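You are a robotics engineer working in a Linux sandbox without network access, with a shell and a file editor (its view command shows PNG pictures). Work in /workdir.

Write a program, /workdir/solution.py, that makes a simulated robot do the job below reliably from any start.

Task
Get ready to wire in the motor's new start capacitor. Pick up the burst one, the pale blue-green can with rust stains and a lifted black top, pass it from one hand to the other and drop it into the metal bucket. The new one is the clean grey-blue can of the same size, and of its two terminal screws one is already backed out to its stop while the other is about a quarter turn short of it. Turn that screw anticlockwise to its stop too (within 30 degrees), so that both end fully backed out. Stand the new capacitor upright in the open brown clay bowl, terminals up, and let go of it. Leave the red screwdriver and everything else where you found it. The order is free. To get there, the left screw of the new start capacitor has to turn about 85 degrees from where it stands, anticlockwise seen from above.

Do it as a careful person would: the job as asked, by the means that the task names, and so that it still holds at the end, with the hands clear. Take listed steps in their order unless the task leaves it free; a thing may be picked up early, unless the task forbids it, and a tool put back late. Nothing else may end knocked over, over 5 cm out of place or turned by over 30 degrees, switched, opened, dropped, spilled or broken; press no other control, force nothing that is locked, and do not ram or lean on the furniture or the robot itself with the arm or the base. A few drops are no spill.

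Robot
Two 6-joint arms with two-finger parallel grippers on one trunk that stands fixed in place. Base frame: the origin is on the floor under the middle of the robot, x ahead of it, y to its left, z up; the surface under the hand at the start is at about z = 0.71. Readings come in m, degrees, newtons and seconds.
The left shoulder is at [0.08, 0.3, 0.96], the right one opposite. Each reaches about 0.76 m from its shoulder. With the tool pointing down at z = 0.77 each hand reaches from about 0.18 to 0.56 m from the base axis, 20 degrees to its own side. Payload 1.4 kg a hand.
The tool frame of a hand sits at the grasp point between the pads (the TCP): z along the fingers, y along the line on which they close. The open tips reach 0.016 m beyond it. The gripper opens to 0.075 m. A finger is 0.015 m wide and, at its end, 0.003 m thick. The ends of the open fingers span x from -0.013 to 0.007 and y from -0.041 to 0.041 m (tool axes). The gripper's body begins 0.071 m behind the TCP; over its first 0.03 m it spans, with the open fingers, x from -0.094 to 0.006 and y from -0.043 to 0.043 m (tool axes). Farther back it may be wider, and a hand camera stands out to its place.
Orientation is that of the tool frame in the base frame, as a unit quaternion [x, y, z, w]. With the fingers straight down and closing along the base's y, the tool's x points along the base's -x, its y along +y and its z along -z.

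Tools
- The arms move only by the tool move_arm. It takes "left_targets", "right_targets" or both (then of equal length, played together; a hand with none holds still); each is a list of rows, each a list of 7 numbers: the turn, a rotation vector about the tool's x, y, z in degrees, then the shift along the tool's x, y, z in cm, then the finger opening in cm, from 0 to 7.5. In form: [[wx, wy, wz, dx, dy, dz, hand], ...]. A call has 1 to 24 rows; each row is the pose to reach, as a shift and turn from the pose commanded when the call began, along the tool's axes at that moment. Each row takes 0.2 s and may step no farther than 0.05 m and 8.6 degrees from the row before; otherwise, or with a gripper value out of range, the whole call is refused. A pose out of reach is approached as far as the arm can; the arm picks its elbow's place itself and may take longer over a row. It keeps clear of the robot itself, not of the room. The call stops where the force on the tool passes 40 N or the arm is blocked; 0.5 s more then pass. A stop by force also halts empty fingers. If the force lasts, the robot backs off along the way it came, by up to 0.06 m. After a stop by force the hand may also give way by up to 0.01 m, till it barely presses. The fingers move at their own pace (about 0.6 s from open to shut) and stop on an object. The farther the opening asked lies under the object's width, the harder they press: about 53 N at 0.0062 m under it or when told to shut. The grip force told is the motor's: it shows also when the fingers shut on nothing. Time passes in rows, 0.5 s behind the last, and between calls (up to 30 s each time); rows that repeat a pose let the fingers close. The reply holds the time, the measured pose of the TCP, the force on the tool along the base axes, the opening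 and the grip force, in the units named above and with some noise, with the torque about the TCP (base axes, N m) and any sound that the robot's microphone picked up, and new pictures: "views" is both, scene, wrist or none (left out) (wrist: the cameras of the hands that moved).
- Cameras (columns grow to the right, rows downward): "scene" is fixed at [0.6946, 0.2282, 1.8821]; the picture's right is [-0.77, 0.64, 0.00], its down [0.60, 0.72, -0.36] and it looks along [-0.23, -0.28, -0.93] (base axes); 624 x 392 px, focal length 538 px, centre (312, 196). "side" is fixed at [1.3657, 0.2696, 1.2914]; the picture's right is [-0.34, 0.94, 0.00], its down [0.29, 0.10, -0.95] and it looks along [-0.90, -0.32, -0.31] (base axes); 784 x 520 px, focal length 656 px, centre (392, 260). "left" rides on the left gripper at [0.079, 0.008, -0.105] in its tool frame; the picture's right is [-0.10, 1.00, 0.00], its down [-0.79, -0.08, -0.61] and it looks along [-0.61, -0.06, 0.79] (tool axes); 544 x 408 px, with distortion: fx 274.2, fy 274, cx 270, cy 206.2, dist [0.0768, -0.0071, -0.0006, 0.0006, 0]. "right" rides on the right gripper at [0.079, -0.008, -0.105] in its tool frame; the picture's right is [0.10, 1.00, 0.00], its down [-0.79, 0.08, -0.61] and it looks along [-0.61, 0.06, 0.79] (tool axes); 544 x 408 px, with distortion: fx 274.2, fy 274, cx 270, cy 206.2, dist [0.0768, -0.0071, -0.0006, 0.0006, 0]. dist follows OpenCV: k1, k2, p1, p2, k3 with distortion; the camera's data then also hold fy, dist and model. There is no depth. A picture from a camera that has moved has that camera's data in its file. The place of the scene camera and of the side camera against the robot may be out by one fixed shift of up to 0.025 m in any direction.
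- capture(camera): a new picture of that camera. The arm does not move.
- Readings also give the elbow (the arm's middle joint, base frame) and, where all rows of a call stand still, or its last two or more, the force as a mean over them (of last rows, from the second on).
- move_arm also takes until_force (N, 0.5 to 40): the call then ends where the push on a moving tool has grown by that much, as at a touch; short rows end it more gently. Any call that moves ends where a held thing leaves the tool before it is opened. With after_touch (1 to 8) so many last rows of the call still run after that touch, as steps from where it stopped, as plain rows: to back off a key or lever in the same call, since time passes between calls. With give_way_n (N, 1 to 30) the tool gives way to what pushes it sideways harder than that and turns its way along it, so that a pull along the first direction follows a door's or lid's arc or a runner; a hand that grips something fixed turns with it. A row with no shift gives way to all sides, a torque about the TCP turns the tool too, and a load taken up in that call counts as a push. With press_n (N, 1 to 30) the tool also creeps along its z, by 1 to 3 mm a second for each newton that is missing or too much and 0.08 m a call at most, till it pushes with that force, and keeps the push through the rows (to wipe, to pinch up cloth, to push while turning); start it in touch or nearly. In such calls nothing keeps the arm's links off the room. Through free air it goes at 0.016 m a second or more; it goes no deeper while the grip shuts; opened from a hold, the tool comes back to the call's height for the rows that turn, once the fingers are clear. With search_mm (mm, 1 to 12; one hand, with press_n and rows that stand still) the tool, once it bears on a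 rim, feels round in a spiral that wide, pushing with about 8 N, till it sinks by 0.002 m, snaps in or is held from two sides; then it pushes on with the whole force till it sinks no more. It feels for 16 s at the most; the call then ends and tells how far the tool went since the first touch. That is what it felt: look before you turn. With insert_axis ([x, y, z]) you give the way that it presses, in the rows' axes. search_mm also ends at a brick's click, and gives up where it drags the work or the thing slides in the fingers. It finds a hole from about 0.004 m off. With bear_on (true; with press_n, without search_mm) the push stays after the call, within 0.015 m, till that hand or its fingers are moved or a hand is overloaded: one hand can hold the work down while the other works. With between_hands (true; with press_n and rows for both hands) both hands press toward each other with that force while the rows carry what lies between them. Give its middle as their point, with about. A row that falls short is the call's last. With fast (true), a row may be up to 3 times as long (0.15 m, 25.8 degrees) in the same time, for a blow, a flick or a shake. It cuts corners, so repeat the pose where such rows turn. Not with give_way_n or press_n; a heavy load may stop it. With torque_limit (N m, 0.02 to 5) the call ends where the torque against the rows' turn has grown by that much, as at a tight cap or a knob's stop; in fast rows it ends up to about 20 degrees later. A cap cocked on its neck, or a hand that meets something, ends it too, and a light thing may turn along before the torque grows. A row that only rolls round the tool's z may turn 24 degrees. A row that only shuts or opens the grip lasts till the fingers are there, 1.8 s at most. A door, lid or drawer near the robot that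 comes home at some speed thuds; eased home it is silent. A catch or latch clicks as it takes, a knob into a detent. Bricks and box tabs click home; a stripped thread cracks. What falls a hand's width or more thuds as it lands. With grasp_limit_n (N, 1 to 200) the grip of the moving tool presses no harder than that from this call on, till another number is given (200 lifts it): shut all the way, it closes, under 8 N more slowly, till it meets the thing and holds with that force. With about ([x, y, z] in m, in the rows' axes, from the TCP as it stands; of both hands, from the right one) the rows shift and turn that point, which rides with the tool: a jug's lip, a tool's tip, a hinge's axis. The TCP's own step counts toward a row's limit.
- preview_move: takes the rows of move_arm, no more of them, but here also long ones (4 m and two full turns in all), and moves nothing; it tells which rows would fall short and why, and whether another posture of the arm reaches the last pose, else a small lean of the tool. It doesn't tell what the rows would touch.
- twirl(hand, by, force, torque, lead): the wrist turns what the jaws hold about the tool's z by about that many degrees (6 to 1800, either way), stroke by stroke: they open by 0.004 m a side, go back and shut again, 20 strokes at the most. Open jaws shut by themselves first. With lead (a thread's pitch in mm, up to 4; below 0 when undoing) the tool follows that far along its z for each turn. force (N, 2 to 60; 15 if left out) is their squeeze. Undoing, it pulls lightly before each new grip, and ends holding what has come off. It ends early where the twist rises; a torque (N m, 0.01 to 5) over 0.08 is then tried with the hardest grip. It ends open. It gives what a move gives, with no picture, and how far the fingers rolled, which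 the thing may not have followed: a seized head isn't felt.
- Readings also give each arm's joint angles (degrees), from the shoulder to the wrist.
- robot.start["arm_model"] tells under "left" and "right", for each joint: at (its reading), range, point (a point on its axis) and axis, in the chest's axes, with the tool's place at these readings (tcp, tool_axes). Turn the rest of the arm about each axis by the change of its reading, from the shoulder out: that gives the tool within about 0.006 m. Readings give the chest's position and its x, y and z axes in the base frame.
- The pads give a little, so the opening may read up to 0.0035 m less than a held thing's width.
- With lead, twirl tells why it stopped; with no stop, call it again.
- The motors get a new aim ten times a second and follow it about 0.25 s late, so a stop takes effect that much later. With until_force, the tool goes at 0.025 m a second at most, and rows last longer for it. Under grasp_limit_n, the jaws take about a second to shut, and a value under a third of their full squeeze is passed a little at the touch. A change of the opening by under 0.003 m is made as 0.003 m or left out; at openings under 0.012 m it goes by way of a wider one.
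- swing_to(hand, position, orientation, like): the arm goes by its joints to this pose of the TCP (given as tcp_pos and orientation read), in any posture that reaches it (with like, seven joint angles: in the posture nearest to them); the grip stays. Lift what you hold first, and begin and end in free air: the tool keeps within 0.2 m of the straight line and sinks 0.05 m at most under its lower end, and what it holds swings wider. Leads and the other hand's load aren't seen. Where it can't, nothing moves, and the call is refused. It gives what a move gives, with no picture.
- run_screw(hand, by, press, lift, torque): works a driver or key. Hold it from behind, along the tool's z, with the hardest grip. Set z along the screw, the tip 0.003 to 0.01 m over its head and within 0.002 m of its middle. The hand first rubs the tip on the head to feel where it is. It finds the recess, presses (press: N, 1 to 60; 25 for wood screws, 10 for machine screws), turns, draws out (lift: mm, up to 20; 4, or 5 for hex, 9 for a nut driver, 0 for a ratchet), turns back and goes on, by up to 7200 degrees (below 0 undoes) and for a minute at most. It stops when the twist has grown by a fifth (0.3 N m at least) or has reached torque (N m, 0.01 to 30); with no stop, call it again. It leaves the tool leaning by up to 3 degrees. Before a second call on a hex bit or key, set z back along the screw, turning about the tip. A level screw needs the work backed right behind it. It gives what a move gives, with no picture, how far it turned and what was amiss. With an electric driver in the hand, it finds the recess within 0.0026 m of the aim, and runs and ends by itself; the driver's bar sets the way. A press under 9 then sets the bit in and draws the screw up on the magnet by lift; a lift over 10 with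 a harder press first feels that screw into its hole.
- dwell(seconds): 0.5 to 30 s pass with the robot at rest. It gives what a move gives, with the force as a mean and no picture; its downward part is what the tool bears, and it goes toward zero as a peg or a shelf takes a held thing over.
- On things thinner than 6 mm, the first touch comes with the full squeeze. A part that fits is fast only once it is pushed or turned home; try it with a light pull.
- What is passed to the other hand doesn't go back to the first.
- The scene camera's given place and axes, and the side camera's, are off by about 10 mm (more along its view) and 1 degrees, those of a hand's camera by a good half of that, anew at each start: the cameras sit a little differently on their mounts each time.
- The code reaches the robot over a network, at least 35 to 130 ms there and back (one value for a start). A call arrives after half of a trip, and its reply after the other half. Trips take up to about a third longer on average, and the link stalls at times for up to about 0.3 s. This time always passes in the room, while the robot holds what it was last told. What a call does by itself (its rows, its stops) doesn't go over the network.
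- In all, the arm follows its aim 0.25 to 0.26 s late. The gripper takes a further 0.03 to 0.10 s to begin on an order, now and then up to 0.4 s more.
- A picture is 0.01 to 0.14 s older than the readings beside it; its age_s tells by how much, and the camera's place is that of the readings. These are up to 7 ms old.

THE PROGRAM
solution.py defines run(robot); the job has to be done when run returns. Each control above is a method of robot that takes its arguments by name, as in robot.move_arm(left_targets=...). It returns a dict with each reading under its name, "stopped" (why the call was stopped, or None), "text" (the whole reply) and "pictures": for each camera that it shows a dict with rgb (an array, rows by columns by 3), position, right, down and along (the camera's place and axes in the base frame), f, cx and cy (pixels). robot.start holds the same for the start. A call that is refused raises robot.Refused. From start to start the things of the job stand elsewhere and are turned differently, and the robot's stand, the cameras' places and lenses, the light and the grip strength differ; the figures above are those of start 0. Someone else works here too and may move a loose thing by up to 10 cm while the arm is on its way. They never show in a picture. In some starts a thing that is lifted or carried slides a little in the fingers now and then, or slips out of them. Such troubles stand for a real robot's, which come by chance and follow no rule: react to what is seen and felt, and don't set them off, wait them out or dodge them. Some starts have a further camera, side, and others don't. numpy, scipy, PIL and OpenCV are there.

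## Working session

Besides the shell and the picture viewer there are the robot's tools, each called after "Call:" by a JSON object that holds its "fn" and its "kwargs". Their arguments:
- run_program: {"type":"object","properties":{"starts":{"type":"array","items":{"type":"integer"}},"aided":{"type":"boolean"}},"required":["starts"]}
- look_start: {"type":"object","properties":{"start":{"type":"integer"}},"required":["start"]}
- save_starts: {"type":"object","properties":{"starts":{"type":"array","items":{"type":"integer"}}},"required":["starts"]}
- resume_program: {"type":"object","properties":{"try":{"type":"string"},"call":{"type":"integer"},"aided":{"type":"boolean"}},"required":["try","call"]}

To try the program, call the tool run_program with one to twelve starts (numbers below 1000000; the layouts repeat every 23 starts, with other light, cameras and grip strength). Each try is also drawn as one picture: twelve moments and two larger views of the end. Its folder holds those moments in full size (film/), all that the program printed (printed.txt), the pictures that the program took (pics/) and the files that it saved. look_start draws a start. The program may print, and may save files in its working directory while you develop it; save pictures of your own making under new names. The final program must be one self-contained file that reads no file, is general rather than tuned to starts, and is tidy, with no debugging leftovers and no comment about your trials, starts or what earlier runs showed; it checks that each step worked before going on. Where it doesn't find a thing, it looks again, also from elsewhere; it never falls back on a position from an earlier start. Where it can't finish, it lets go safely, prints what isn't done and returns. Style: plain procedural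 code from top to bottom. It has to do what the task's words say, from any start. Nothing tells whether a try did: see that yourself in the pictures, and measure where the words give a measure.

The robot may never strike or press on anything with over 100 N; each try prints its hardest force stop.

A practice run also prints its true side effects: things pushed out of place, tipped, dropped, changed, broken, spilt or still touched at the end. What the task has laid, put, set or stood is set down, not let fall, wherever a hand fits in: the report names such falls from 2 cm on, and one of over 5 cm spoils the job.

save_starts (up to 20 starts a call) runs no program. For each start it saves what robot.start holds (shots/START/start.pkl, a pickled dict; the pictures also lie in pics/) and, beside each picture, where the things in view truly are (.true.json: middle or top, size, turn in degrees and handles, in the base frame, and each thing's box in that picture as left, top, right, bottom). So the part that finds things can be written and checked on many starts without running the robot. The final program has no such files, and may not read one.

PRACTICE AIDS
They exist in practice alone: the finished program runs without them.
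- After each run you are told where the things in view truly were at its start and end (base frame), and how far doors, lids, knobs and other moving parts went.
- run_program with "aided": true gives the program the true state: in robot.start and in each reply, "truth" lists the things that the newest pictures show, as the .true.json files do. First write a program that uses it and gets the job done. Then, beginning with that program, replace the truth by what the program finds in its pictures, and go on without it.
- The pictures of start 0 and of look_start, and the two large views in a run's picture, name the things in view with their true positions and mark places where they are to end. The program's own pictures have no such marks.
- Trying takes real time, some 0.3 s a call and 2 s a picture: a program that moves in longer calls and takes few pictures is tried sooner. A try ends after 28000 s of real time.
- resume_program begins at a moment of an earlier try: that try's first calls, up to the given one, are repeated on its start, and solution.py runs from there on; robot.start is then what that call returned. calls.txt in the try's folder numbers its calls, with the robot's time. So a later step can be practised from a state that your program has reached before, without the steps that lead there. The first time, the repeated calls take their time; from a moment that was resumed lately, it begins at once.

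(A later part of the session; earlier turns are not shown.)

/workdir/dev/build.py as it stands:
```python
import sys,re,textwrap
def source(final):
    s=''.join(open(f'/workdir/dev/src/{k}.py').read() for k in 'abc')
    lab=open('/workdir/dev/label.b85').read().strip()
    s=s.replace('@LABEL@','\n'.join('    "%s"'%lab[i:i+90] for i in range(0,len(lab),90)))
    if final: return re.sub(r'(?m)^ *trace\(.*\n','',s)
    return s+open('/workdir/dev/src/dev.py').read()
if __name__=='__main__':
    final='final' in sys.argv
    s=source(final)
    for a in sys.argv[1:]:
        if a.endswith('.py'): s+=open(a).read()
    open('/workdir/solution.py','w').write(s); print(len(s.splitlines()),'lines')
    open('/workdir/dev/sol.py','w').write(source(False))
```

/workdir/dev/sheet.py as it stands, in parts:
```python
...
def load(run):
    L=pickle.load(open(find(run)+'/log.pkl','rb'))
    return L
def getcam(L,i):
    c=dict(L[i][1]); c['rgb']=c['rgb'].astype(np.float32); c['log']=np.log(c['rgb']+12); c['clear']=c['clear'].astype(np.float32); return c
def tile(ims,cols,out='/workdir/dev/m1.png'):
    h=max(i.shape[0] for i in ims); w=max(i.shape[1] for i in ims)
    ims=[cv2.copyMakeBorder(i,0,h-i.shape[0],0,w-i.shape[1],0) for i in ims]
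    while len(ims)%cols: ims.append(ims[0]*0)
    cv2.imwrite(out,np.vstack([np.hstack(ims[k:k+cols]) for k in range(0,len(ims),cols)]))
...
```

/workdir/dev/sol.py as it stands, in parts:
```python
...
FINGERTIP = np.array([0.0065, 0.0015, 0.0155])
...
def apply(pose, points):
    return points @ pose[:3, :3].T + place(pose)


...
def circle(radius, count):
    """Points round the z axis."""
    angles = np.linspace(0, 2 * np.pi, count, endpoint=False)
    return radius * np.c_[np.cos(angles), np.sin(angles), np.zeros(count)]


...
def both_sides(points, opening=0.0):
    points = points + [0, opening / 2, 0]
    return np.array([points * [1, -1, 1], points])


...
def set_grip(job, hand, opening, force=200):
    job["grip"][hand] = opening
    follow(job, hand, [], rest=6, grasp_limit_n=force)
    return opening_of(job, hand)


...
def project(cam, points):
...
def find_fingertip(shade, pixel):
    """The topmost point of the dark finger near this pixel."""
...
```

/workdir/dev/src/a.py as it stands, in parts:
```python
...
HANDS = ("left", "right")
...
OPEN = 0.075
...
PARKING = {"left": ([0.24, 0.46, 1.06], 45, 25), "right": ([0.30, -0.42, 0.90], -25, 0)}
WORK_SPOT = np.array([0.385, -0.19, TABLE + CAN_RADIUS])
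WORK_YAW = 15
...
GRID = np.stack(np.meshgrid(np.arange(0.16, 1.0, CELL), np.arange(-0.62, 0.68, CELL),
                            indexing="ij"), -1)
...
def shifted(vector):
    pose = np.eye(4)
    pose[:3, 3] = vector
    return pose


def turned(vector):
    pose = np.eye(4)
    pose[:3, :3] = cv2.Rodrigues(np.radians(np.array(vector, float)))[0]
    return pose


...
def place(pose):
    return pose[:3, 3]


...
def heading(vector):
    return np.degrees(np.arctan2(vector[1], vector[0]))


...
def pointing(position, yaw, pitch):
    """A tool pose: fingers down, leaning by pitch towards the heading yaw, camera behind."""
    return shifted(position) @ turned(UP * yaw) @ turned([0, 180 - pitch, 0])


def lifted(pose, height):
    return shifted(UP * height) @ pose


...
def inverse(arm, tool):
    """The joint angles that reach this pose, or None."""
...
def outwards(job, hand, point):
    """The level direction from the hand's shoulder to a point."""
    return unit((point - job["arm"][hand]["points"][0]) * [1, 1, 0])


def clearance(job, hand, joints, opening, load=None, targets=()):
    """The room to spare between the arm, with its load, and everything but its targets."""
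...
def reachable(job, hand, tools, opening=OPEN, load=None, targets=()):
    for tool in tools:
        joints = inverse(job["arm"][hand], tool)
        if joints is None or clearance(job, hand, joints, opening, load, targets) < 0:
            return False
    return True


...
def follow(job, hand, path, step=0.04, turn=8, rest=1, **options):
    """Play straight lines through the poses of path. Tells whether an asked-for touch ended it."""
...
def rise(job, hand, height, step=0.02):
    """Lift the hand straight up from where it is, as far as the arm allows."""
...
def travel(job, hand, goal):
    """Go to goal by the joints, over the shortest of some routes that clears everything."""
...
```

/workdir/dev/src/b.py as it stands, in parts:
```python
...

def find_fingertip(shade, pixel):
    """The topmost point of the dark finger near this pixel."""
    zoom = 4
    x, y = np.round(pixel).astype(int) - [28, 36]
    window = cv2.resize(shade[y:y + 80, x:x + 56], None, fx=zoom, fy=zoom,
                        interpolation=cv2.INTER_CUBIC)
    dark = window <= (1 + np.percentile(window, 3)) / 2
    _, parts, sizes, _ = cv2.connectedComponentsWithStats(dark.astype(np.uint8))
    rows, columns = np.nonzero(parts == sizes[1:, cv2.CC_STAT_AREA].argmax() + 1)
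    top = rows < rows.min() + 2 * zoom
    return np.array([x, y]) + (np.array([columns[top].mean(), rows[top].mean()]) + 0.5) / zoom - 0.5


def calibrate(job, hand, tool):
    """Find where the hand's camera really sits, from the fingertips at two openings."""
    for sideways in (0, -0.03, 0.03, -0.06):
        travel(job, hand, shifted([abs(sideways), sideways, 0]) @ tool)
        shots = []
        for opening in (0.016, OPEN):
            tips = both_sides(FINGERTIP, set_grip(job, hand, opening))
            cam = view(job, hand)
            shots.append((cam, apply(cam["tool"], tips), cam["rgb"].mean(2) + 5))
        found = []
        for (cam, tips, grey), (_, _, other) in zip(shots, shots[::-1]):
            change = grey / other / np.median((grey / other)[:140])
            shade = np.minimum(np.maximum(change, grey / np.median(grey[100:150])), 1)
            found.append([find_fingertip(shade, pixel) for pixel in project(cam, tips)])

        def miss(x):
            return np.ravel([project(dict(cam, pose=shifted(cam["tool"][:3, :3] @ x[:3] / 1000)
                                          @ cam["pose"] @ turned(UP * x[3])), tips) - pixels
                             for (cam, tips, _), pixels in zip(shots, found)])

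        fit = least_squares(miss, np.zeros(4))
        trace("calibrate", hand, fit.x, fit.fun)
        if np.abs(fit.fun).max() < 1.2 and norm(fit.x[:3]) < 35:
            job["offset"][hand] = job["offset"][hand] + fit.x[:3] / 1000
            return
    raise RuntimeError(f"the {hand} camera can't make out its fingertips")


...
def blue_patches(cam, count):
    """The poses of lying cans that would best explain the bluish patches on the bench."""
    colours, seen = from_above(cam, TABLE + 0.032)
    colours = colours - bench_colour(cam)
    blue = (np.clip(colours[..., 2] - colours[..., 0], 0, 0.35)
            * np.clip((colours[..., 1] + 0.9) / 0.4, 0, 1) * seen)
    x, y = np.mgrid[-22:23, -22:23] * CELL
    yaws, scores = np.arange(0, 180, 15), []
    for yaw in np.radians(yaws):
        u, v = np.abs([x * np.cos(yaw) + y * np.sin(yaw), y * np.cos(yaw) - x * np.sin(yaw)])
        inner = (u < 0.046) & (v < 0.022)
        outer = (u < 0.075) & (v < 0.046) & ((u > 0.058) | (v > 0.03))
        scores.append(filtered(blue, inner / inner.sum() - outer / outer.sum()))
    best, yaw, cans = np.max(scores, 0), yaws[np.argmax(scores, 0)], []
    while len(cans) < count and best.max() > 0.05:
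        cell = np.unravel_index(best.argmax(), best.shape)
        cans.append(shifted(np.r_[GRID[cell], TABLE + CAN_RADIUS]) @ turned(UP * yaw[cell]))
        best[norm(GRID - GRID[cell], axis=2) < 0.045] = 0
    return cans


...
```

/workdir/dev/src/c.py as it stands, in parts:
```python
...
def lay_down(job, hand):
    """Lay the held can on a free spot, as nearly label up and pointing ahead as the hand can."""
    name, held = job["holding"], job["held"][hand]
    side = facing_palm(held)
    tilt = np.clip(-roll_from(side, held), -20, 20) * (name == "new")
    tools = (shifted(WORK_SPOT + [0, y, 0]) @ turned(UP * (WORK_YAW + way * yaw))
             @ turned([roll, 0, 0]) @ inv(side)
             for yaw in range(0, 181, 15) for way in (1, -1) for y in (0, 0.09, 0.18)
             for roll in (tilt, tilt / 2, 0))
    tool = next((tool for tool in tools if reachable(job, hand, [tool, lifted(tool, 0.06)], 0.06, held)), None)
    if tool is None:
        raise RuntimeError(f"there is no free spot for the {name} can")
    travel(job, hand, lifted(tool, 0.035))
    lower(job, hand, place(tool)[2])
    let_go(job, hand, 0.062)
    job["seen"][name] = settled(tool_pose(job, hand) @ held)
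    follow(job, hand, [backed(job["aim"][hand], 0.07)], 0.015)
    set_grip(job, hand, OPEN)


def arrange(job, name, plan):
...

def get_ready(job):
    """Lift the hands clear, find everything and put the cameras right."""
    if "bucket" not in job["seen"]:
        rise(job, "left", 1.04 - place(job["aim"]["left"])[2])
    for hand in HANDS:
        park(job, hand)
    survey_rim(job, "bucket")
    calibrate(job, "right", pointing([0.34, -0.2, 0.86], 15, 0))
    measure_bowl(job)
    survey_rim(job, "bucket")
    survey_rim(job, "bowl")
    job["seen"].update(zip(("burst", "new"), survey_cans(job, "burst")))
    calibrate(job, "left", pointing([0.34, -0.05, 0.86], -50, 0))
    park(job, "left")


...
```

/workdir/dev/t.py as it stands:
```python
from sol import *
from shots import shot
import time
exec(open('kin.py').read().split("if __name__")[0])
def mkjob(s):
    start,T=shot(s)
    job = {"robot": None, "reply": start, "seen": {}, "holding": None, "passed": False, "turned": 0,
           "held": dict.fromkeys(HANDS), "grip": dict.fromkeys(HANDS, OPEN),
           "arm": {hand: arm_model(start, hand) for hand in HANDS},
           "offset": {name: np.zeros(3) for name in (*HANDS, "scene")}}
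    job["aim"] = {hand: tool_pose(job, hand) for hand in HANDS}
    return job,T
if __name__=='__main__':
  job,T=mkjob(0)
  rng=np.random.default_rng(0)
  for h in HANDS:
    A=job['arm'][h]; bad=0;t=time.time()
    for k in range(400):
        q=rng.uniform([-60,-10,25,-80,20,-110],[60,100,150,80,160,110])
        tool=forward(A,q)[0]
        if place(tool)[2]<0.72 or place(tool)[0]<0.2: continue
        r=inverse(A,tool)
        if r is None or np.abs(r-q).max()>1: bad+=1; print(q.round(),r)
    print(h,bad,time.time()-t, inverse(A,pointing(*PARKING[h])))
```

Call:
{"fn": "run_program", "kwargs": {"starts": [1]}}

```text
start 1: the program ran to its end; ended at 147 s after 91 calls; force stops 0; side effects: none; picture: runs/010_start1/film.png
truly, at the start (base frame, m): burst start capacitor middle [0.511, -0.19, 0.735], turned -90.0 degrees; metal bucket middle [0.654, 0.366, 0.841], turned 28.0 degrees; left screw of the new start capacitor middle [0.583, -0.04, 0.737], turned to 1110.0 degrees (shut 0.0, open 1200.0); new start capacitor middle [0.529, -0.05, 0.735], turned -90.0 degrees; clay bowl middle [0.775, -0.154, 0.748], turned -62.0 degrees; red screwdriver middle [0.502, -0.397, 0.723], turned -90.0 degrees; metal bucket handle middle [0.697, 0.284, 0.946], turned to 93.0 degrees (shut 93.0, open -93.0); right screw of the new start capacitor middle [0.583, -0.059, 0.737], turned to 1200.0 degrees (shut 0.0, open 1200.0)
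truly, at the end (base frame, m): burst start capacitor middle [0.511, -0.19, 0.735], turned -90.0 degrees; metal bucket middle [0.654, 0.366, 0.841], turned 28.0 degrees; new start capacitor middle [0.529, -0.05, 0.735], turned -90.0 degrees; clay bowl middle [0.775, -0.154, 0.748], turned -62.0 degrees; red screwdriver middle [0.502, -0.397, 0.723], turned -90.0 degrees
truly, parts that move: left screw of the new start capacitor turns from 0 (shut) to 1200 (open) degrees: 1110 at the start, 1110 to 1110 on the way, 1110 at the end; metal bucket handle turns from 93 (shut) to -93 (open) degrees: 93 at the start, 93 to 93 on the way, 93 at the end; right screw of the new start capacitor turns from 0 (shut) to 1200 (open) degrees: 1200 at the start, 1200 to 1200 on the way, 1200 at the end; blue reset button slides from 0 (shut) to 6 (open) mm: -0 at the start, -0 to -0 on the way, -0 at the end; green start button slides from 0 (shut) to 6 (open) mm: -0 at the start, -0 to -0 on the way, -0 at the end
]
  view 35 right (call 75)
    calibrate right [ 0.0409 -0.0059 -0.0329 -0.028 ] [ 0.0881 -0.0011 -0.0957  0.0808 -0.0184 -0.029   0.0259 -0.0503]
  view 36 scene (call 76)
    survey bowl 0.6397 [ 0.7727 -0.1527  0.786 ]
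  77 t122.8 r travel<measure_bowl p [ 0.674 -0.17   0.891] err [-2.  3.  6.] [-0.3 -0.1 -0. ] F [-9.5, -1.5, -0.1] o 0.075 q [12. 55. 53. 27. 90.  0.]
  view 37 right (call 78)
    bowl [ 0.7751 -0.1539  0.7884] [-0.0102  0.0051  0.9999] 0.8917
  79 t127.5 r travel<park p [ 0.302 -0.42   0.898] err [ 2. -0. -2.] [ 0.2  0.1 -0.2] F [6.8, -1.1, 0.7] o 0.075 q [-26.  12. 110.  58.  90.  -1.]
  view 38 scene (call 80)
    survey bowl 0.6406 [ 0.7727 -0.1527  0.786 ]
    bowl centre [ 0.774  -0.1534  0.7875] [ 0.0014 -0.0007  0.0015]
  view 39 scene (call 81)
    survey bucket 0.7374 [0.6478 0.3562 0.968 ]
  view 40 scene (call 82)
    survey bowl 0.6609 [ 0.7735 -0.1528  0.786 ]
  view 41 scene (call 83)
    patch [ 0.524 -0.056  0.735] 1.0 0.3029 0.0061
    patch [0.932 0.392 0.735] 0.7444 0.2631 -0.0103
    patch [0.916 0.52  0.735] 0.7568 0.2719 -0.0142
    patch [ 0.5   -0.196  0.735] 0.9917 0.2368 0.0281
    patch [ 0.88  -0.572  0.735] 0.425 0.3275 -0.0115
    patch [0.928 0.476 0.735] 0.6667 0.2644 -0.0114
  84 t133.7 l travel<calibrate p [ 0.339 -0.048  0.864] err [-1.  2.  4.] [-0.2 -0.7 -0.5] F [-3.8, 5.9, 0.3] o 0.075 q [51. 55. 50. 74. 90.  2.]
  85 t135.8 l set_grip<calibrate p [ 0.34  -0.049  0.864] err [-0.  1.  4.] [-0.2 -0.4 -0.2] F [-5.3, 6.3, -0.4] o 0.0158 q [51. 56. 49. 75. 90.  2.]
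  view 42 left (call 86)
  87 t138.1 l set_grip<calibrate p [ 0.34  -0.049  0.864] err [0. 1. 4.] [ 0.1 -0.4 -0.1] F [-1.2, 1.8, 0.2] o 0.075 q [51. 56. 49. 75. 90.  1.]
  view 43 left (call 88)
    calibrate left [ 5.3505 -4.1322 -2.7822 -0.141 ] [ -8.222    0.7951  27.191   -2.2931  -5.4609   0.4336 -13.225    1.0447]
get_ready: a pose is out of the left arm's reach
NOT done: the burst capacitor is in the bucket
  89 t140.0 l set_grip<recover p [ 0.34  -0.049  0.864] err [-0.  1.  4.] [ 0.1 -0.4 -0.1] F [-1.0, 1.7, 0.5] o 0.075 q [51. 56. 49. 75. 90.  1.]
  90 t141.9 l set_grip<recover p [ 0.34  -0.049  0.864] err [-0.  1.  4.] [ 0.1 -0.4 -0.1] F [-1.4, 1.1, -0.1] o 0.075 q [51. 56. 49. 75. 90.  1.]
  91 t147.4 l travel<park p [0.24  0.458 1.062] err [ 0. -2.  2.] [-0.1  0.2  0.2] F [2.2, 2.0, 4.0] o 0.075 q [-41. -17. 101.  71.  92.   4.]
NOT done: the new capacitor's left screw is backed out
NOT done: the new capacitor stands in the bowl
```

```bash
cd /workdir; head -40 runs/010_start1/printed.txt; python3 dev/sheet.py 010 3 0.8 1 2 4 9 10 20 21
```

```text
  1 t1.8 l rise<get_ready p [0.396 0.299 0.972] err [-2. -0. -7.] [0. 1. 0.] F [0.6, -0.5, -1.9] o 0.075 q [ 0. 25. 76. 80. 90. -0.]
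  2 t4.5 l travel<park p [0.24  0.46  1.061] err [1. 0. 1.] [0.  0.4 0.3] F [1.2, 2.0, 2.8] o 0.075 q [-41. -17. 101.  71.  92.   3.]
  3 t6.5 r travel<park p [ 0.3   -0.42   0.898] err [-0.  0. -2.] [ 0.4  0.4 -0. ] F [2.8, -1.2, 1.4] o 0.075 q [-26.  12. 110.  58.  90.  -1.]
  view 0 scene (call 4)
    survey bucket 0.7318 [0.6528 0.3846 0.968 ]
  5 t9.5 r travel<calibrate p [ 0.338 -0.201  0.86 ] err [-2. -1. -0.] [-0.2  0.1 -0.1] F [-4.1, -2.0, -0.1] o 0.075 q [ 19.  20. 109.  51.  90.   4.]
  6 t11.7 r set_grip<calibrate p [ 0.338 -0.201  0.86 ] err [-2. -1. -0.] [-0.2  0.1 -0.1] F [-2.6, -2.4, -0.5] o 0.0157 q [ 19.  20. 109.  51.  90.   4.]
  view 1 right (call 7)
  8 t13.9 r set_grip<calibrate p [ 0.338 -0.2    0.86 ] err [-2. -1. -0.] [-0.2  0.1 -0.1] F [-2.7, -1.2, 0.3] o 0.0749 q [ 19.  20. 109.  51.  90.   4.]
  view 2 right (call 9)
    calibrate right [ 3.5063 -0.8118  1.0781 -0.0366] [ 0.1535  0.0252 -0.2037  0.0401 -0.018  -0.0302  0.0675 -0.0347]
  view 3 scene (call 10)
    survey bowl 0.6527 [ 0.7788 -0.1254  0.786 ]
  11 t17.6 r travel<measure_bowl p [ 0.682 -0.144  0.89 ] err [-1.  5.  5.] [-0.3 -0.2  0.1] F [-10.3, -1.9, -1.2] o 0.0749 q [14. 60. 43. 31. 90.  0.]
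  view 4 right (call 12)
    bowl [ 0.7749 -0.154   0.7883] [-0.0114  0.0039  0.9999] 0.8917
  13 t21.6 r travel<park p [ 0.302 -0.422  0.899] err [ 2. -2. -1.] [0.2 0.2 0.2] F [3.8, -1.3, -0.4] o 0.0749 q [-26.  12. 110.  58.  90.  -1.]
  view 5 scene (call 14)
    survey bowl 0.6495 [ 0.7788 -0.1254  0.786 ]
    bowl centre [ 0.7738 -0.1536  0.7872] [-0.0051 -0.0282  0.0012]
  view 6 scene (call 15)
    survey bucket 0.7331 [0.6479 0.3562 0.968 ]
  view 7 scene (call 16)
    survey bowl 0.6598 [ 0.7734 -0.1528  0.786 ]
  view 8 scene (call 17)
    patch [ 0.524 -0.056  0.735] 1.0 0.2988 0.0102
    patch [0.916 0.52  0.735] 0.7838 0.2705 -0.0133
    patch [0.932 0.392 0.735] 0.8 0.2623 -0.0128
    patch [ 0.5   -0.196  0.735] 0.9917 0.2376 0.0276
    patch [ 0.88  -0.572  0.735] 0.4 0.3247 -0.0062
    patch [0.928 0.476 0.735] 0.7042 0.2648 -0.0116
  18 t27.8 l travel<calibrate p [ 0.34  -0.05   0.864] err [-1.  0.  4.] [ 0.1 -0.4 -0.3] F [-4.3, 6.0, -0.6] o 0.075 q [51. 56. 49. 75. 90.  2.]
  19 t30.1 l set_grip<calibrate p [ 0.339 -0.051  0.864] err [-1. -1.  4.] [-0.  -0.4 -0.3] F [-5.1, 6.3, -0.6] o 0.0157 q [51. 56. 49. 75. 90.  2.]
  view 9 left (call 20)
  21 t32.3 l set_grip<calibrate p [ 0.34  -0.051  0.864] err [-0. -1.  4.] [ 0.  -0.5 -0.1] F [0.1, -0.2, 0.8] o 0.075 q [51. 56. 49. 75. 90.  1.]
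  view 10 left (call 22)
    calibrate left [ 5.1742 -4.2039 -2.5742 -0.1388] [ -8.1584   0.6779  27.0966  -2.4009  -5.4877   0.5508 -13.1666   1.1514]
get_ready: a pose is out of the left arm's reach
  23 t34.2 l set_grip<recover p [ 0.34  -0.051  0.864] err [-0. -1.  4.] [ 0.  -0.5 -0.1] F [-0.3, -0.2, 0.9] o 0.075 q [51. 56. 49. 75. 90.  1.]
  24 t36.0 l set_grip<recover p [ 0.34  -0.051  0.864] err [-0. -1.  4.] [ 0.  -0.5 -0.1] F [1.0, -0.3, 0.3] o 0.075 q [51. 56. 49. 75. 90.  1.]
```

View /workdir/dev/m1.png

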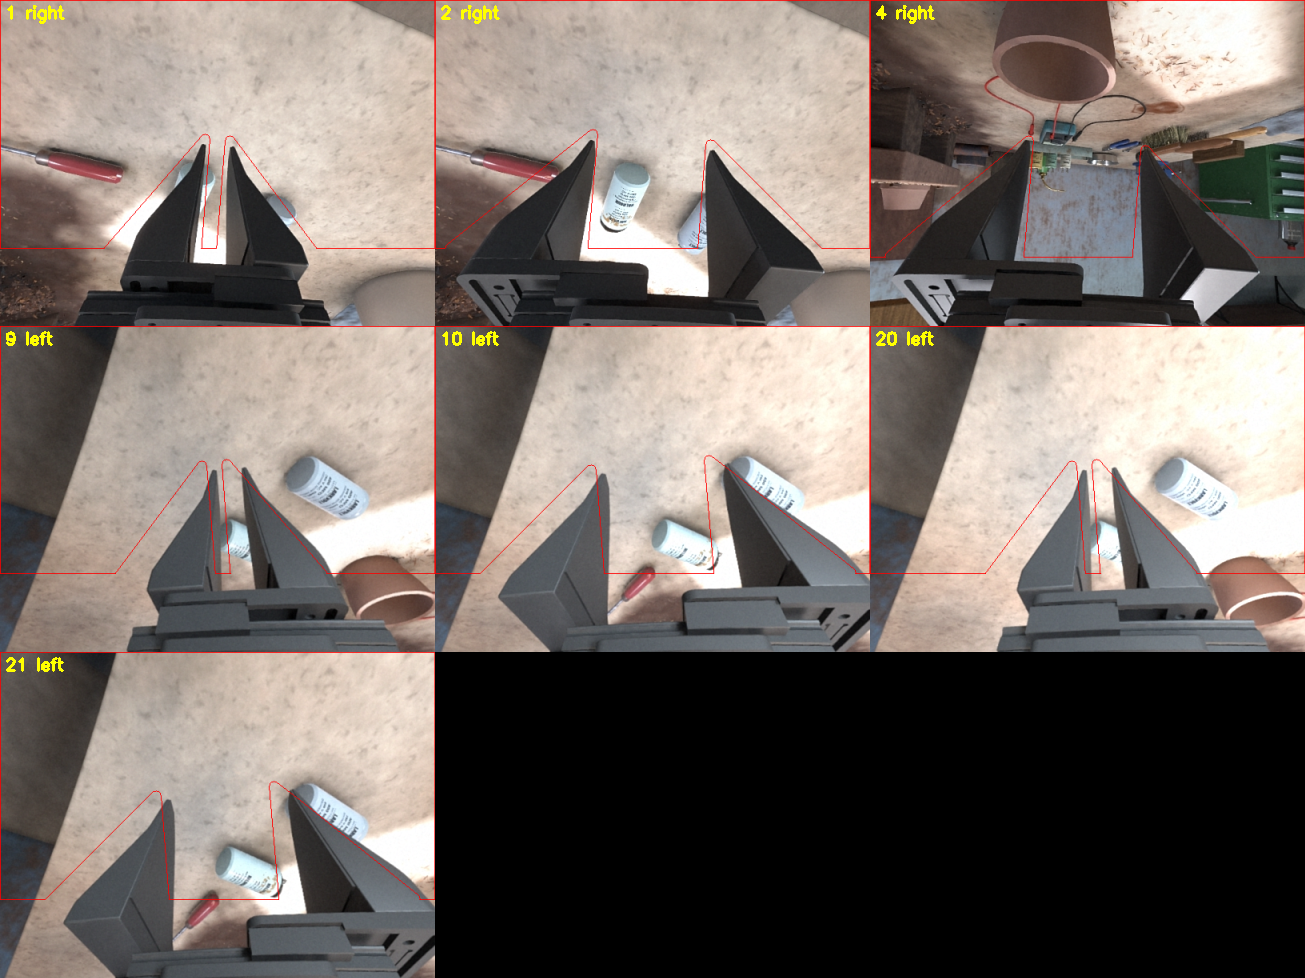

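```bash
cd /workdir; python3 - <<'E'
p='/workdir/dev/src/b.py'; s=open(p).read()
s=s.replace('''def calibrate(job, hand, tool):
    """Find where the hand's camera really sits, from the fingertips at two openings."""
    for sideways in (0, -0.03, 0.03, -0.06):
        travel(job, hand, shifted([abs(sideways), sideways, 0]) @ tool)
''','''def calibrate(job, hand):
    """Find where the hand's camera really sits, from the fingertips at two openings."""
    for spot in BARE_SPOTS[hand]:
        tool = pointing(spot, heading(outwards(job, hand, spot)), 0)
        if not reachable(job, hand, [tool]):
            continue
        travel(job, hand, tool)
''')
s=s.replace('''    best, yaw, cans = np.max(scores, 0), yaws[np.argmax(scores, 0)], []''','''    best, yaw, cans = np.max(scores, 0) * (GRID[..., 0] < 0.86), yaws[np.argmax(scores, 0)], []''')
open(p,'w').write(s)
p='/workdir/dev/src/a.py'; s=open(p).read()
s=s.replace('''WORK_SPOT =''','''BARE_SPOTS = {"left": [(0.33, -0.02, 0.81), (0.31, -0.07, 0.8), (0.33, 0.03, 0.8), (0.35, -0.03, 0.86)],
              "right": [(0.32, -0.2, 0.82), (0.31, -0.1, 0.81), (0.31, -0.28, 0.81), (0.29, -0.2, 0.86)]}
WORK_SPOT =''')
open(p,'w').write(s)
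p='/workdir/dev/src/c.py'; s=open(p).read()
s=s.replace('''        rise(job, "left", 1.04 - place(job["aim"]["left"])[2])
''','''        leave_bucket(job)
''')
s=s.replace('''def get_ready(job):''','''def leave_bucket(job):
    """Lift the left hand, which may start in or by the bucket, straight up over the rim's height."""
    aim = job["aim"]["left"]
    if place(aim)[2] < 0.96:
        aim = lifted(aim, 0.96 - place(aim)[2])
        follow(job, "left", [aim, lifted(aim, 0.09) @ turned([0, -25, 0])], 0.02)


def get_ready(job):''')
s=s.replace('calibrate(job, "right", pointing([0.34, -0.2, 0.86], 15, 0))','calibrate(job, "right")').replace('calibrate(job, "left", pointing([0.34, -0.05, 0.86], -50, 0))','calibrate(job, "left")')
open(p,'w').write(s)
E
python3 dev/build.py; cd dev; python3 - <<'E'
from t import *
for s in range(23):
    job,T=mkjob(s); aim=job['aim']['left']
    job['seen']['bucket']=shifted([*T['metal bucket']['centre'][:2],0.968])
    a=lifted(aim,0.96-place(aim)[2]); b=lifted(a,0.09)@turned([0,-25,0])
    print(s,[None if q is None else q.round() for q in (inverse(job['arm']['left'],x) for x in (a,b))],[reachable(job,h,[pointing(p,heading(outwards(job,h,p)),0)]) for h in HANDS for p in BARE_SPOTS[h]], round(clearance(job,'left',inverse(job['arm']['left'],pointing(*PARKING['left'])),OPEN),3))
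E
```

```text
1377 lines
0 [array([ -0.,   4., 105.,  71.,  90.,  -0.]), array([ -0., -17., 104.,  69.,  90.,  -1.])] [True, True, True, True, True, True, True, True] 0.189
1 [array([ 0., 24., 80., 76., 90., -0.]), array([ 0.,  2., 87., 65., 90., -1.])] [True, True, True, True, True, True, True, True] 0.182
2 [array([ -0.,   4., 105.,  71.,  90.,  -0.]), array([ -0., -17., 104.,  68.,  90.,  -0.])] [True, True, True, True, True, True, True, True] 0.122
3 [array([12., 24., 80., 76., 90., 12.]), array([15.,  3., 87., 66., 96., 13.])] [True, True, True, True, True, True, True, True] 0.109
4 [array([ 0., 24., 79., 76., 90., -0.]), array([ 0.,  2., 87., 65., 90., -0.])] [True, True, True, True, True, True, True, True] 0.094
5 [array([ 0., 24., 79., 76., 90., -0.]), array([ 0.,  2., 87., 66., 89., -0.])] [True, True, True, True, True, True, True, True] 0.33
6 [array([ -0.,   4., 105.,  72.,  90.,  -0.]), array([ -0., -17., 104.,  69.,  90.,  -0.])] [True, True, True, True, True, True, True, True] 0.186
7 [array([ -0.,   4., 105.,  71.,  90.,  -0.]), array([ -0., -17., 104.,  68.,  90.,  -0.])] [True, True, True, True, True, True, True, True] 0.237
8 [array([ -0.,   4., 105.,  71.,  90.,  -0.]), array([ -0., -17., 104.,  68.,  89.,  -0.])] [True, True, True, True, True, True, True, True] 0.155
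9 [array([  0.,   4., 105.,  71.,  90.,  -0.]), array([  0., -17., 104.,  68.,  90.,  -0.])] [True, True, True, True, True, True, True, True] 0.209
10 [array([-36.,   0., 109.,  70.,  90., -36.]), array([-48., -15., 101.,  75.,  71., -45.])] [True, True, True, True, True, True, True, True] 0.112
11 [array([-17.,  24.,  81.,  76.,  90., -17.]), array([-21.,   3.,  86.,  67.,  82., -19.])] [True, True, True, True, True, True, True, True] 0.145
12 [array([ -0.,   4., 105.,  71.,  90.,  -0.]), array([ -0., -17., 104.,  68.,  90.,  -0.])] [True, True, True, True, True, True, True, True] 0.174
13 [array([  0.,   4., 105.,  71.,  90.,   0.]), array([  0., -17., 104.,  68.,  91.,   0.])] [True, True, True, True, True, True, True, True] 0.109
14 [array([ 0., 24., 79., 76., 90., -0.]), array([ 0.,  2., 87., 65., 90., -0.])] [True, True, True, True, True, True, True, True] 0.264
15 [array([  0.,   4., 105.,  71.,  90.,  -0.]), array([  0., -17., 104.,  68.,  90.,  -0.])] [True, True, True, True, True, True, True, True] 0.179
16 [array([ -0.,   4., 105.,  71.,  90.,  -0.]), array([ -0., -17., 104.,  68.,  90.,  -0.])] [True, True, True, True, True, True, True, True] 0.159
17 [array([ -0.,   4., 105.,  70.,  90.,  -0.]), array([ -0., -17., 104.,  67.,  90.,  -1.])] [True, True, True, True, True, True, True, True] 0.22
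18 [array([12., 24., 80., 75., 90., 12.]), array([15.,  3., 87., 65., 96., 13.])] [True, True, True, True, True, True, True, True] 0.105
19 [array([ -0.,   4., 105.,  71.,  90.,  -0.]), array([ -0., -17., 104.,  69.,  90.,  -0.])] [True, True, True, True, True, True, True, True] 0.201
20 [array([  0.,   4., 105.,  71.,  90.,  -0.]), array([ -0., -17., 104.,  68.,  90.,  -0.])] [True, True, True, True, True, True, True, True] 0.212
21 [array([ -0.,   4., 105.,  71.,  90.,  -0.]), array([ -0., -17., 104.,  69.,  90.,  -1.])] [True, True, True, True, True, True, True, True] 0.13
22 [array([ -0.,   4., 105.,  71.,  90.,  -0.]), array([ -0., -17., 104.,  68.,  90.,  -0.])] [True, True, True, True, True, True, True, True] 0.141
```

Call:
{"fn": "run_program", "kwargs": {"starts": [1]}}

```text
start 1: the program ran to its end; ended at 226 s after 151 calls; force stops 0; side effects: none; picture: runs/011_start1/film.png
truly, at the start (base frame, m): burst start capacitor middle [0.511, -0.19, 0.735], turned -90.0 degrees; metal bucket middle [0.654, 0.366, 0.841], turned 28.0 degrees; left screw of the new start capacitor middle [0.583, -0.04, 0.737], turned to 1110.0 degrees (shut 0.0, open 1200.0); new start capacitor middle [0.529, -0.05, 0.735], turned -90.0 degrees; clay bowl middle [0.775, -0.154, 0.748], turned -62.0 degrees; red screwdriver middle [0.502, -0.397, 0.723], turned -90.0 degrees; metal bucket handle middle [0.697, 0.284, 0.946], turned to 93.0 degrees (shut 93.0, open -93.0); right screw of the new start capacitor middle [0.583, -0.059, 0.737], turned to 1200.0 degrees (shut 0.0, open 1200.0)
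truly, at the end (base frame, m): burst start capacitor middle [0.511, -0.19, 0.735], turned -90.0 degrees; metal bucket middle [0.654, 0.366, 0.841], turned 28.0 degrees; new start capacitor middle [0.529, -0.05, 0.735], turned -90.0 degrees; clay bowl middle [0.775, -0.154, 0.748], turned -62.0 degrees; red screwdriver middle [0.502, -0.397, 0.723], turned -90.0 degrees
truly, parts that move: left screw of the new start capacitor turns from 0 (shut) to 1200 (open) degrees: 1110 at the start, 1110 to 1110 on the way, 1110 at the end; metal bucket handle turns from 93 (shut) to -93 (open) degrees: 93 at the start, 93 to 93 on the way, 93 at the end; right screw of the new start capacitor turns from 0 (shut) to 1200 (open) degrees: 1200 at the start, 1200 to 1200 on the way, 1200 at the end; blue reset button slides from 0 (shut) to 6 (open) mm: -0 at the start, -0 to -0 on the way, -0 at the end; green start button slides from 0 (shut) to 6 (open) mm: -0 at the start, -0 to -0 on the way, -0 at the end
]
  134 t199.5 l travel<calibrate p [ 0.309 -0.07   0.804] err [-1.  0.  4.] [-0.  -0.8 -0.4] F [-3.3, 5.2, 0.7] o 0.075 q [56. 57. 60. 62. 90.  0.]
  135 t201.7 l set_grip<calibrate p [ 0.309 -0.07   0.804] err [-1. -0.  4.] [-0.  -0.3 -0.2] F [-2.1, 3.2, 1.5] o 0.0155 q [56. 58. 59. 63. 90.  0.]
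  view 62 left (call 136)
  137 t204.0 l set_grip<calibrate p [ 0.309 -0.07   0.804] err [-1. -0.  4.] [ 0.  -0.2 -0. ] F [-2.9, 4.2, 0.9] o 0.075 q [56. 58. 59. 63. 90.  0.]
  view 63 left (call 138)
    calibrate left [ 4.6614 -4.3462 -1.8252 -0.2492] [ -7.9878   0.8262  27.1855  -2.185   -5.6752   0.3791 -13.231    0.9606]
  139 t206.1 l travel<calibrate p [0.327 0.03  0.795] err [-3.  1. -5.] [-0.1  0.9  0.2] F [1.5, -1.3, -1.2] o 0.075 q [45. 44. 87. 50. 90.  0.]
  140 t208.3 l set_grip<calibrate p [0.328 0.03  0.795] err [-2.  0. -5.] [-0.2  0.8  0.2] F [1.8, -3.7, -1.2] o 0.0158 q [45. 44. 87. 50. 90.  0.]
  view 64 left (call 141)
  142 t210.6 l set_grip<calibrate p [0.328 0.03  0.795] err [-2. -0. -5.] [0.  0.6 0.2] F [2.2, -3.5, -0.4] o 0.0746 q [45. 44. 87. 50. 90.  0.]
  view 65 left (call 143)
    calibrate left [ 4.9201 -4.2724 -2.1178 -0.1504] [ -8.0947   0.7767  27.4841  -2.1647  -5.6341   0.3949 -13.4661   0.9738]
  144 t212.9 l travel<calibrate p [ 0.351 -0.029  0.863] err [1. 1. 3.] [-0.  -0.4 -0.2] F [-3.8, 5.9, -0.1] o 0.0746 q [48. 53. 55. 72. 90.  0.]
  145 t215.1 l set_grip<calibrate p [ 0.351 -0.029  0.863] err [1. 1. 3.] [-0.  -0.4 -0.2] F [-3.8, 4.0, 0.1] o 0.0158 q [48. 53. 55. 72. 90.  0.]
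  view 66 left (call 146)
  147 t217.4 l set_grip<calibrate p [ 0.351 -0.029  0.863] err [1. 1. 3.] [ 0.  -0.5 -0. ] F [-0.6, -0.5, 0.9] o 0.075 q [48. 53. 55. 72. 90. -0.]
  view 67 left (call 148)
    calibrate left [ 4.8266 -4.2368 -1.928  -0.3195] [ -8.0456   0.7533  27.6303  -2.24    -5.7451   0.4408 -13.5435   1.0263]
get_ready: the left camera can't make out its fingertips
NOT done: the burst capacitor is in the bucket
  149 t219.3 l set_grip<recover p [ 0.351 -0.029  0.863] err [1. 1. 3.] [ 0.  -0.5 -0. ] F [0.4, -0.2, 0.3] o 0.075 q [48. 53. 55. 72. 90. -0.]
  150 t221.1 l set_grip<recover p [ 0.351 -0.029  0.863] err [1. 1. 3.] [ 0.  -0.5 -0. ] F [1.5, 0.3, 1.0] o 0.075 q [48. 53. 55. 72. 90. -0.]
  151 t226.3 l travel<park p [0.24  0.46  1.063] err [ 1. -0.  3.] [ 0.1 -0.1  0.3] F [2.1, 1.1, 2.1] o 0.075 q [-41. -17. 101.  71.  92.   3.]
NOT done: the new capacitor's left screw is backed out
NOT done: the new capacitor stands in the bowl
```

```bash
cd /workdir/dev; python3 - <<'E'
from sol import *
from sheet import *
L=load('011'); ims=[]
for i in (62,63):
    cam=getcam(L,i); o=L[i][2]['reply']['left_opening']; oth=getcam(L,125-i)
    grey=cam['rgb'].mean(2)+5; other=oth['rgb'].mean(2)+5
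    change = grey / other / np.median((grey / other)[:140])
    shade = np.minimum(np.maximum(change, grey / np.median(grey[100:150])), 1)
    im=cv2.cvtColor((shade*255).astype(np.uint8),cv2.COLOR_GRAY2BGR)
    for p in project(cam,apply(cam['tool'],both_sides(FINGERTIP,o))):
        f=find_fingertip(shade,p); print(p,f)
        cv2.circle(im,tuple(p.round().astype(int)),2,(0,0,255)); cv2.circle(im,tuple(f.round().astype(int)),2,(0,255,0))
    ims+=[im]
tile(ims,2)
E
```

```text
[249.7461 176.0619] [267.4669 180.2335]
[285.7873 172.9946] [267.4062 180.4375]
[192.5554 180.748 ] [209.5596 184.9824]
[345.393  167.7289] [365.9796 172.492 ]
```

View /workdir/dev/m1.png

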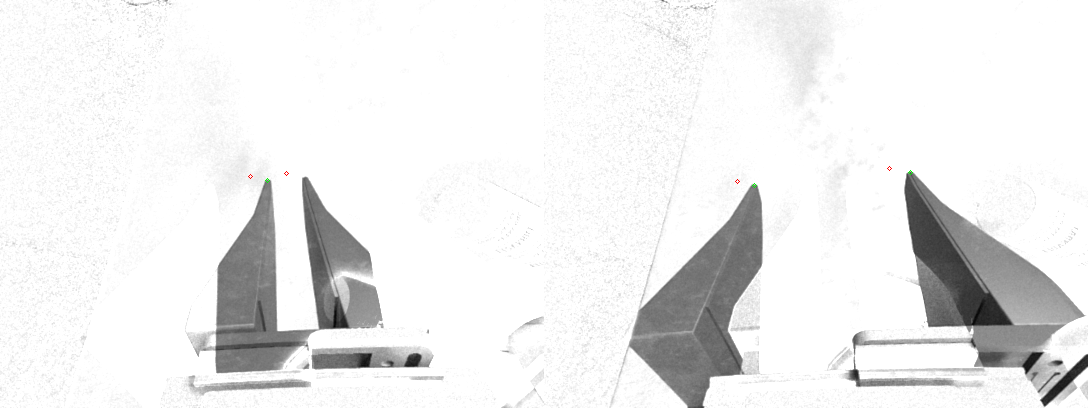

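```bash
cd /workdir; python3 - <<'E'
p='/workdir/dev/src/b.py'; s=open(p).read()
s=s.replace('''def find_fingertip(shade, pixel):
    """The topmost point of the dark finger near this pixel."""
    zoom = 4
    x, y = np.round(pixel).astype(int) - [28, 36]
    window = cv2.resize(shade[y:y + 80, x:x + 56], None, fx=zoom, fy=zoom,
                        interpolation=cv2.INTER_CUBIC)
''','''def find_fingertip(shade, pixel, span):
    """The topmost point of the dark finger within span of this pixel."""
    zoom = 4
    x, y = np.maximum(np.round(pixel).astype(int) - span, 0)
    window = cv2.resize(shade[y:y + 2 * span + 24, x:x + 2 * span], None, fx=zoom, fy=zoom,
                        interpolation=cv2.INTER_CUBIC)
''')
s=s.replace('''        for opening in (0.016, OPEN):
            tips''','''        for opening in (OPEN, 0.016):
            tips''')
s=s.replace('''        found = []
        for (cam, tips, grey), (_, _, other) in zip(shots, shots[::-1]):''','''        set_grip(job, hand, OPEN)
        found, shift = [], 0
        for (cam, tips, grey), (_, _, other), span in zip(shots, shots[::-1], (45, 16)):''')
s=s.replace('''            found.append([find_fingertip(shade, pixel) for pixel in project(cam, tips)])
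''','''            found.append([find_fingertip(shade, pixel + shift, span) for pixel in project(cam, tips)])
            shift = np.mean(found[-1] - project(cam, tips), 0)
''')
open(p,'w').write(s)
E
python3 dev/build.py
```

```text
1379 lines
```

Call:
{"fn": "run_program", "kwargs": {"starts": [1]}}

```text
start 1: the program ran to its end; ended at 389 s after 275 calls; force stops 0; side effects: cap new is still touched; picture: runs/012_start1/film.png
truly, at the start (base frame, m): burst start capacitor middle [0.511, -0.19, 0.735], turned -90.0 degrees; metal bucket middle [0.654, 0.366, 0.841], turned 28.0 degrees; left screw of the new start capacitor middle [0.583, -0.04, 0.737], turned to 1110.0 degrees (shut 0.0, open 1200.0); new start capacitor middle [0.529, -0.05, 0.735], turned -90.0 degrees; clay bowl middle [0.775, -0.154, 0.748], turned -62.0 degrees; red screwdriver middle [0.502, -0.397, 0.723], turned -90.0 degrees; metal bucket handle middle [0.697, 0.284, 0.946], turned to 93.0 degrees (shut 93.0, open -93.0); right screw of the new start capacitor middle [0.583, -0.059, 0.737], turned to 1200.0 degrees (shut 0.0, open 1200.0)
truly, at the end (base frame, m): burst start capacitor middle [0.679, 0.382, 0.739], turned -72.0 degrees; metal bucket middle [0.652, 0.366, 0.841], turned 28.0 degrees; left screw of the new start capacitor middle [0.483, -0.161, 0.756], turned to 1200.0 degrees (shut 0.0, open 1200.0); new start capacitor middle [0.434, -0.182, 0.744], turned -77.0 degrees; clay bowl middle [0.775, -0.154, 0.748], turned -62.0 degrees; right screw of the new start capacitor middle [0.487, -0.18, 0.756], turned to 1200.0 degrees (shut 0.0, open 1200.0); red screwdriver middle [0.502, -0.397, 0.723], turned -90.0 degrees
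truly, parts that move: left screw of the new start capacitor turns from 0 (shut) to 1200 (open) degrees: 1110 at the start, 1109.7 to 1200 on the way, 1200 at the end; metal bucket handle turns from 93 (shut) to -93 (open) degrees: 93 at the start, 93 to 93 on the way, 93 at the end; right screw of the new start capacitor turns from 0 (shut) to 1200 (open) degrees: 1200 at the start, 1200 to 1200 on the way, 1200 at the end; blue reset button slides from 0 (shut) to 6 (open) mm: -0 at the start, -0 to -0 on the way, -0 at the end; green start button slides from 0 (shut) to 6 (open) mm: -0 at the start, -0 to -0 on the way, -0 at the end; left screw of the burst start capacitor turns from 0 (shut) to 1200 (open) degrees: 300 at the start, 300 to 300 on the way, 300 at the end; meter dial turns from 0 (shut) to 135 (open) degrees: 0 at the start, 0 to 0 on the way, 0 at the end
, 0.263, 1.2129] | right_tcp_pos: [0.4491, -0.1774, 0.7522] | right_orientation: [-0.125, 0.992, -0.009, -0.023] | right_wrist_force: 
  270 t382.0 r lower<lay_down p [ 0.449 -0.177  0.752] err [35.  5.  0.] [-1.2 -9.2  0.4] F [0.4, -0.2, -2.7] o 0.0494 q [17. 56. 75. 52. 90.  3.]
  TEXT clock: 383.1 | left_tcp_pos: [0.2426, 0.4608, 1.0608] | left_orientation: [-0.371, 0.903, 0.083, 0.201] | left_wrist_force: [0.2, 0.6, 1.1] | left_torque: [-0.02, 0.01, 0.0] | left_opening: 0.075 | left_finger_force: 0.1 | left_joint angles: [-40.8, -16.8, 0.0, 101.0, 70.7, 91.8, 3.6] | left_elbow: [0.0169, 0.263, 1.2129] | right_tcp_pos: [0.4513, -0.1772, 0.7514] | right_orientation: [-0.125, 0.992, -0.009, -0.019] | right_wrist_force: [
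  271 t383.1 r lower<lay_down p [ 0.451 -0.177  0.751] err [37.  5.  0.] [-1.1 -9.7  0.4] F [-2.3, -0.8, -0.1] o 0.0494 q [17. 56. 75. 51. 91.  3.]
put_down: the can didn't come to rest at the height that it should
  272 t384.5 r rise<recover p [ 0.445 -0.179  0.792] err [31.  4. -8.] [-1.2 -9.3  0.4] F [4.0, 1.3, -3.7] o 0.0494 q [17. 51. 75. 56. 90.  3.]
  273 t385.7 r travel<lay_down p [ 0.448 -0.177  0.772] err [35.  5. -1.] [-1.2 -9.8  0.4] F [-8.6, -2.1, -0.4] o 0.0494 q [17. 53. 75. 53. 90.  3.]
  TEXT clock: 387.8 | left_tcp_pos: [0.2426, 0.4609, 1.0608] | left_orientation: [-0.371, 0.903, 0.083, 0.201] | left_wrist_force: [0.1, 1.0, -1.1] | left_torque: [-0.01, 0.0, 0.02] | left_opening: 0.075 | left_finger_force: 0.0 | left_joint angles: [-40.8, -16.8, 0.0, 101.0, 70.7, 91.8, 3.6] | left_elbow: [0.0169, 0.263, 1.2129] | right_tcp_pos: [0.4509, -0.177, 0.7495] | right_orientation: [-0.125, 0.992, -0.008, -0.019] | right_wrist_force: [
  274 t387.8 r lower<lay_down p [ 0.451 -0.177  0.75 ] err [37.  5.  0.] [-1.3 -9.7  0.4] F [1.1, -0.1, -0.1] o 0.0494 q [17. 57. 75. 51. 90.  3.]
  TEXT clock: 388.9 | left_tcp_pos: [0.2426, 0.4609, 1.0608] | left_orientation: [-0.371, 0.903, 0.083, 0.201] | left_wrist_force: [-0.6, 0.4, -1.0] | left_torque: [-0.01, 0.02, -0.02] | left_opening: 0.075 | left_finger_force: 0.2 | left_joint angles: [-40.8, -16.8, 0.0, 101.0, 70.7, 91.8, 3.6] | left_elbow: [0.0169, 0.263, 1.2129] | right_tcp_pos: [0.4512, -0.1761, 0.749] | right_orientation: [-0.125, 0.992, -0.008, -0.02] | right_wrist_force:
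  275 t388.9 r lower<lay_down p [ 0.451 -0.176  0.749] err [37.  6.  0.] [-1.3 -9.6  0.4] F [5.2, 1.2, -0.9] o 0.0494 q [17. 57. 74. 51. 90.  3.]
put_down: the can didn't come to rest at the height that it should
```

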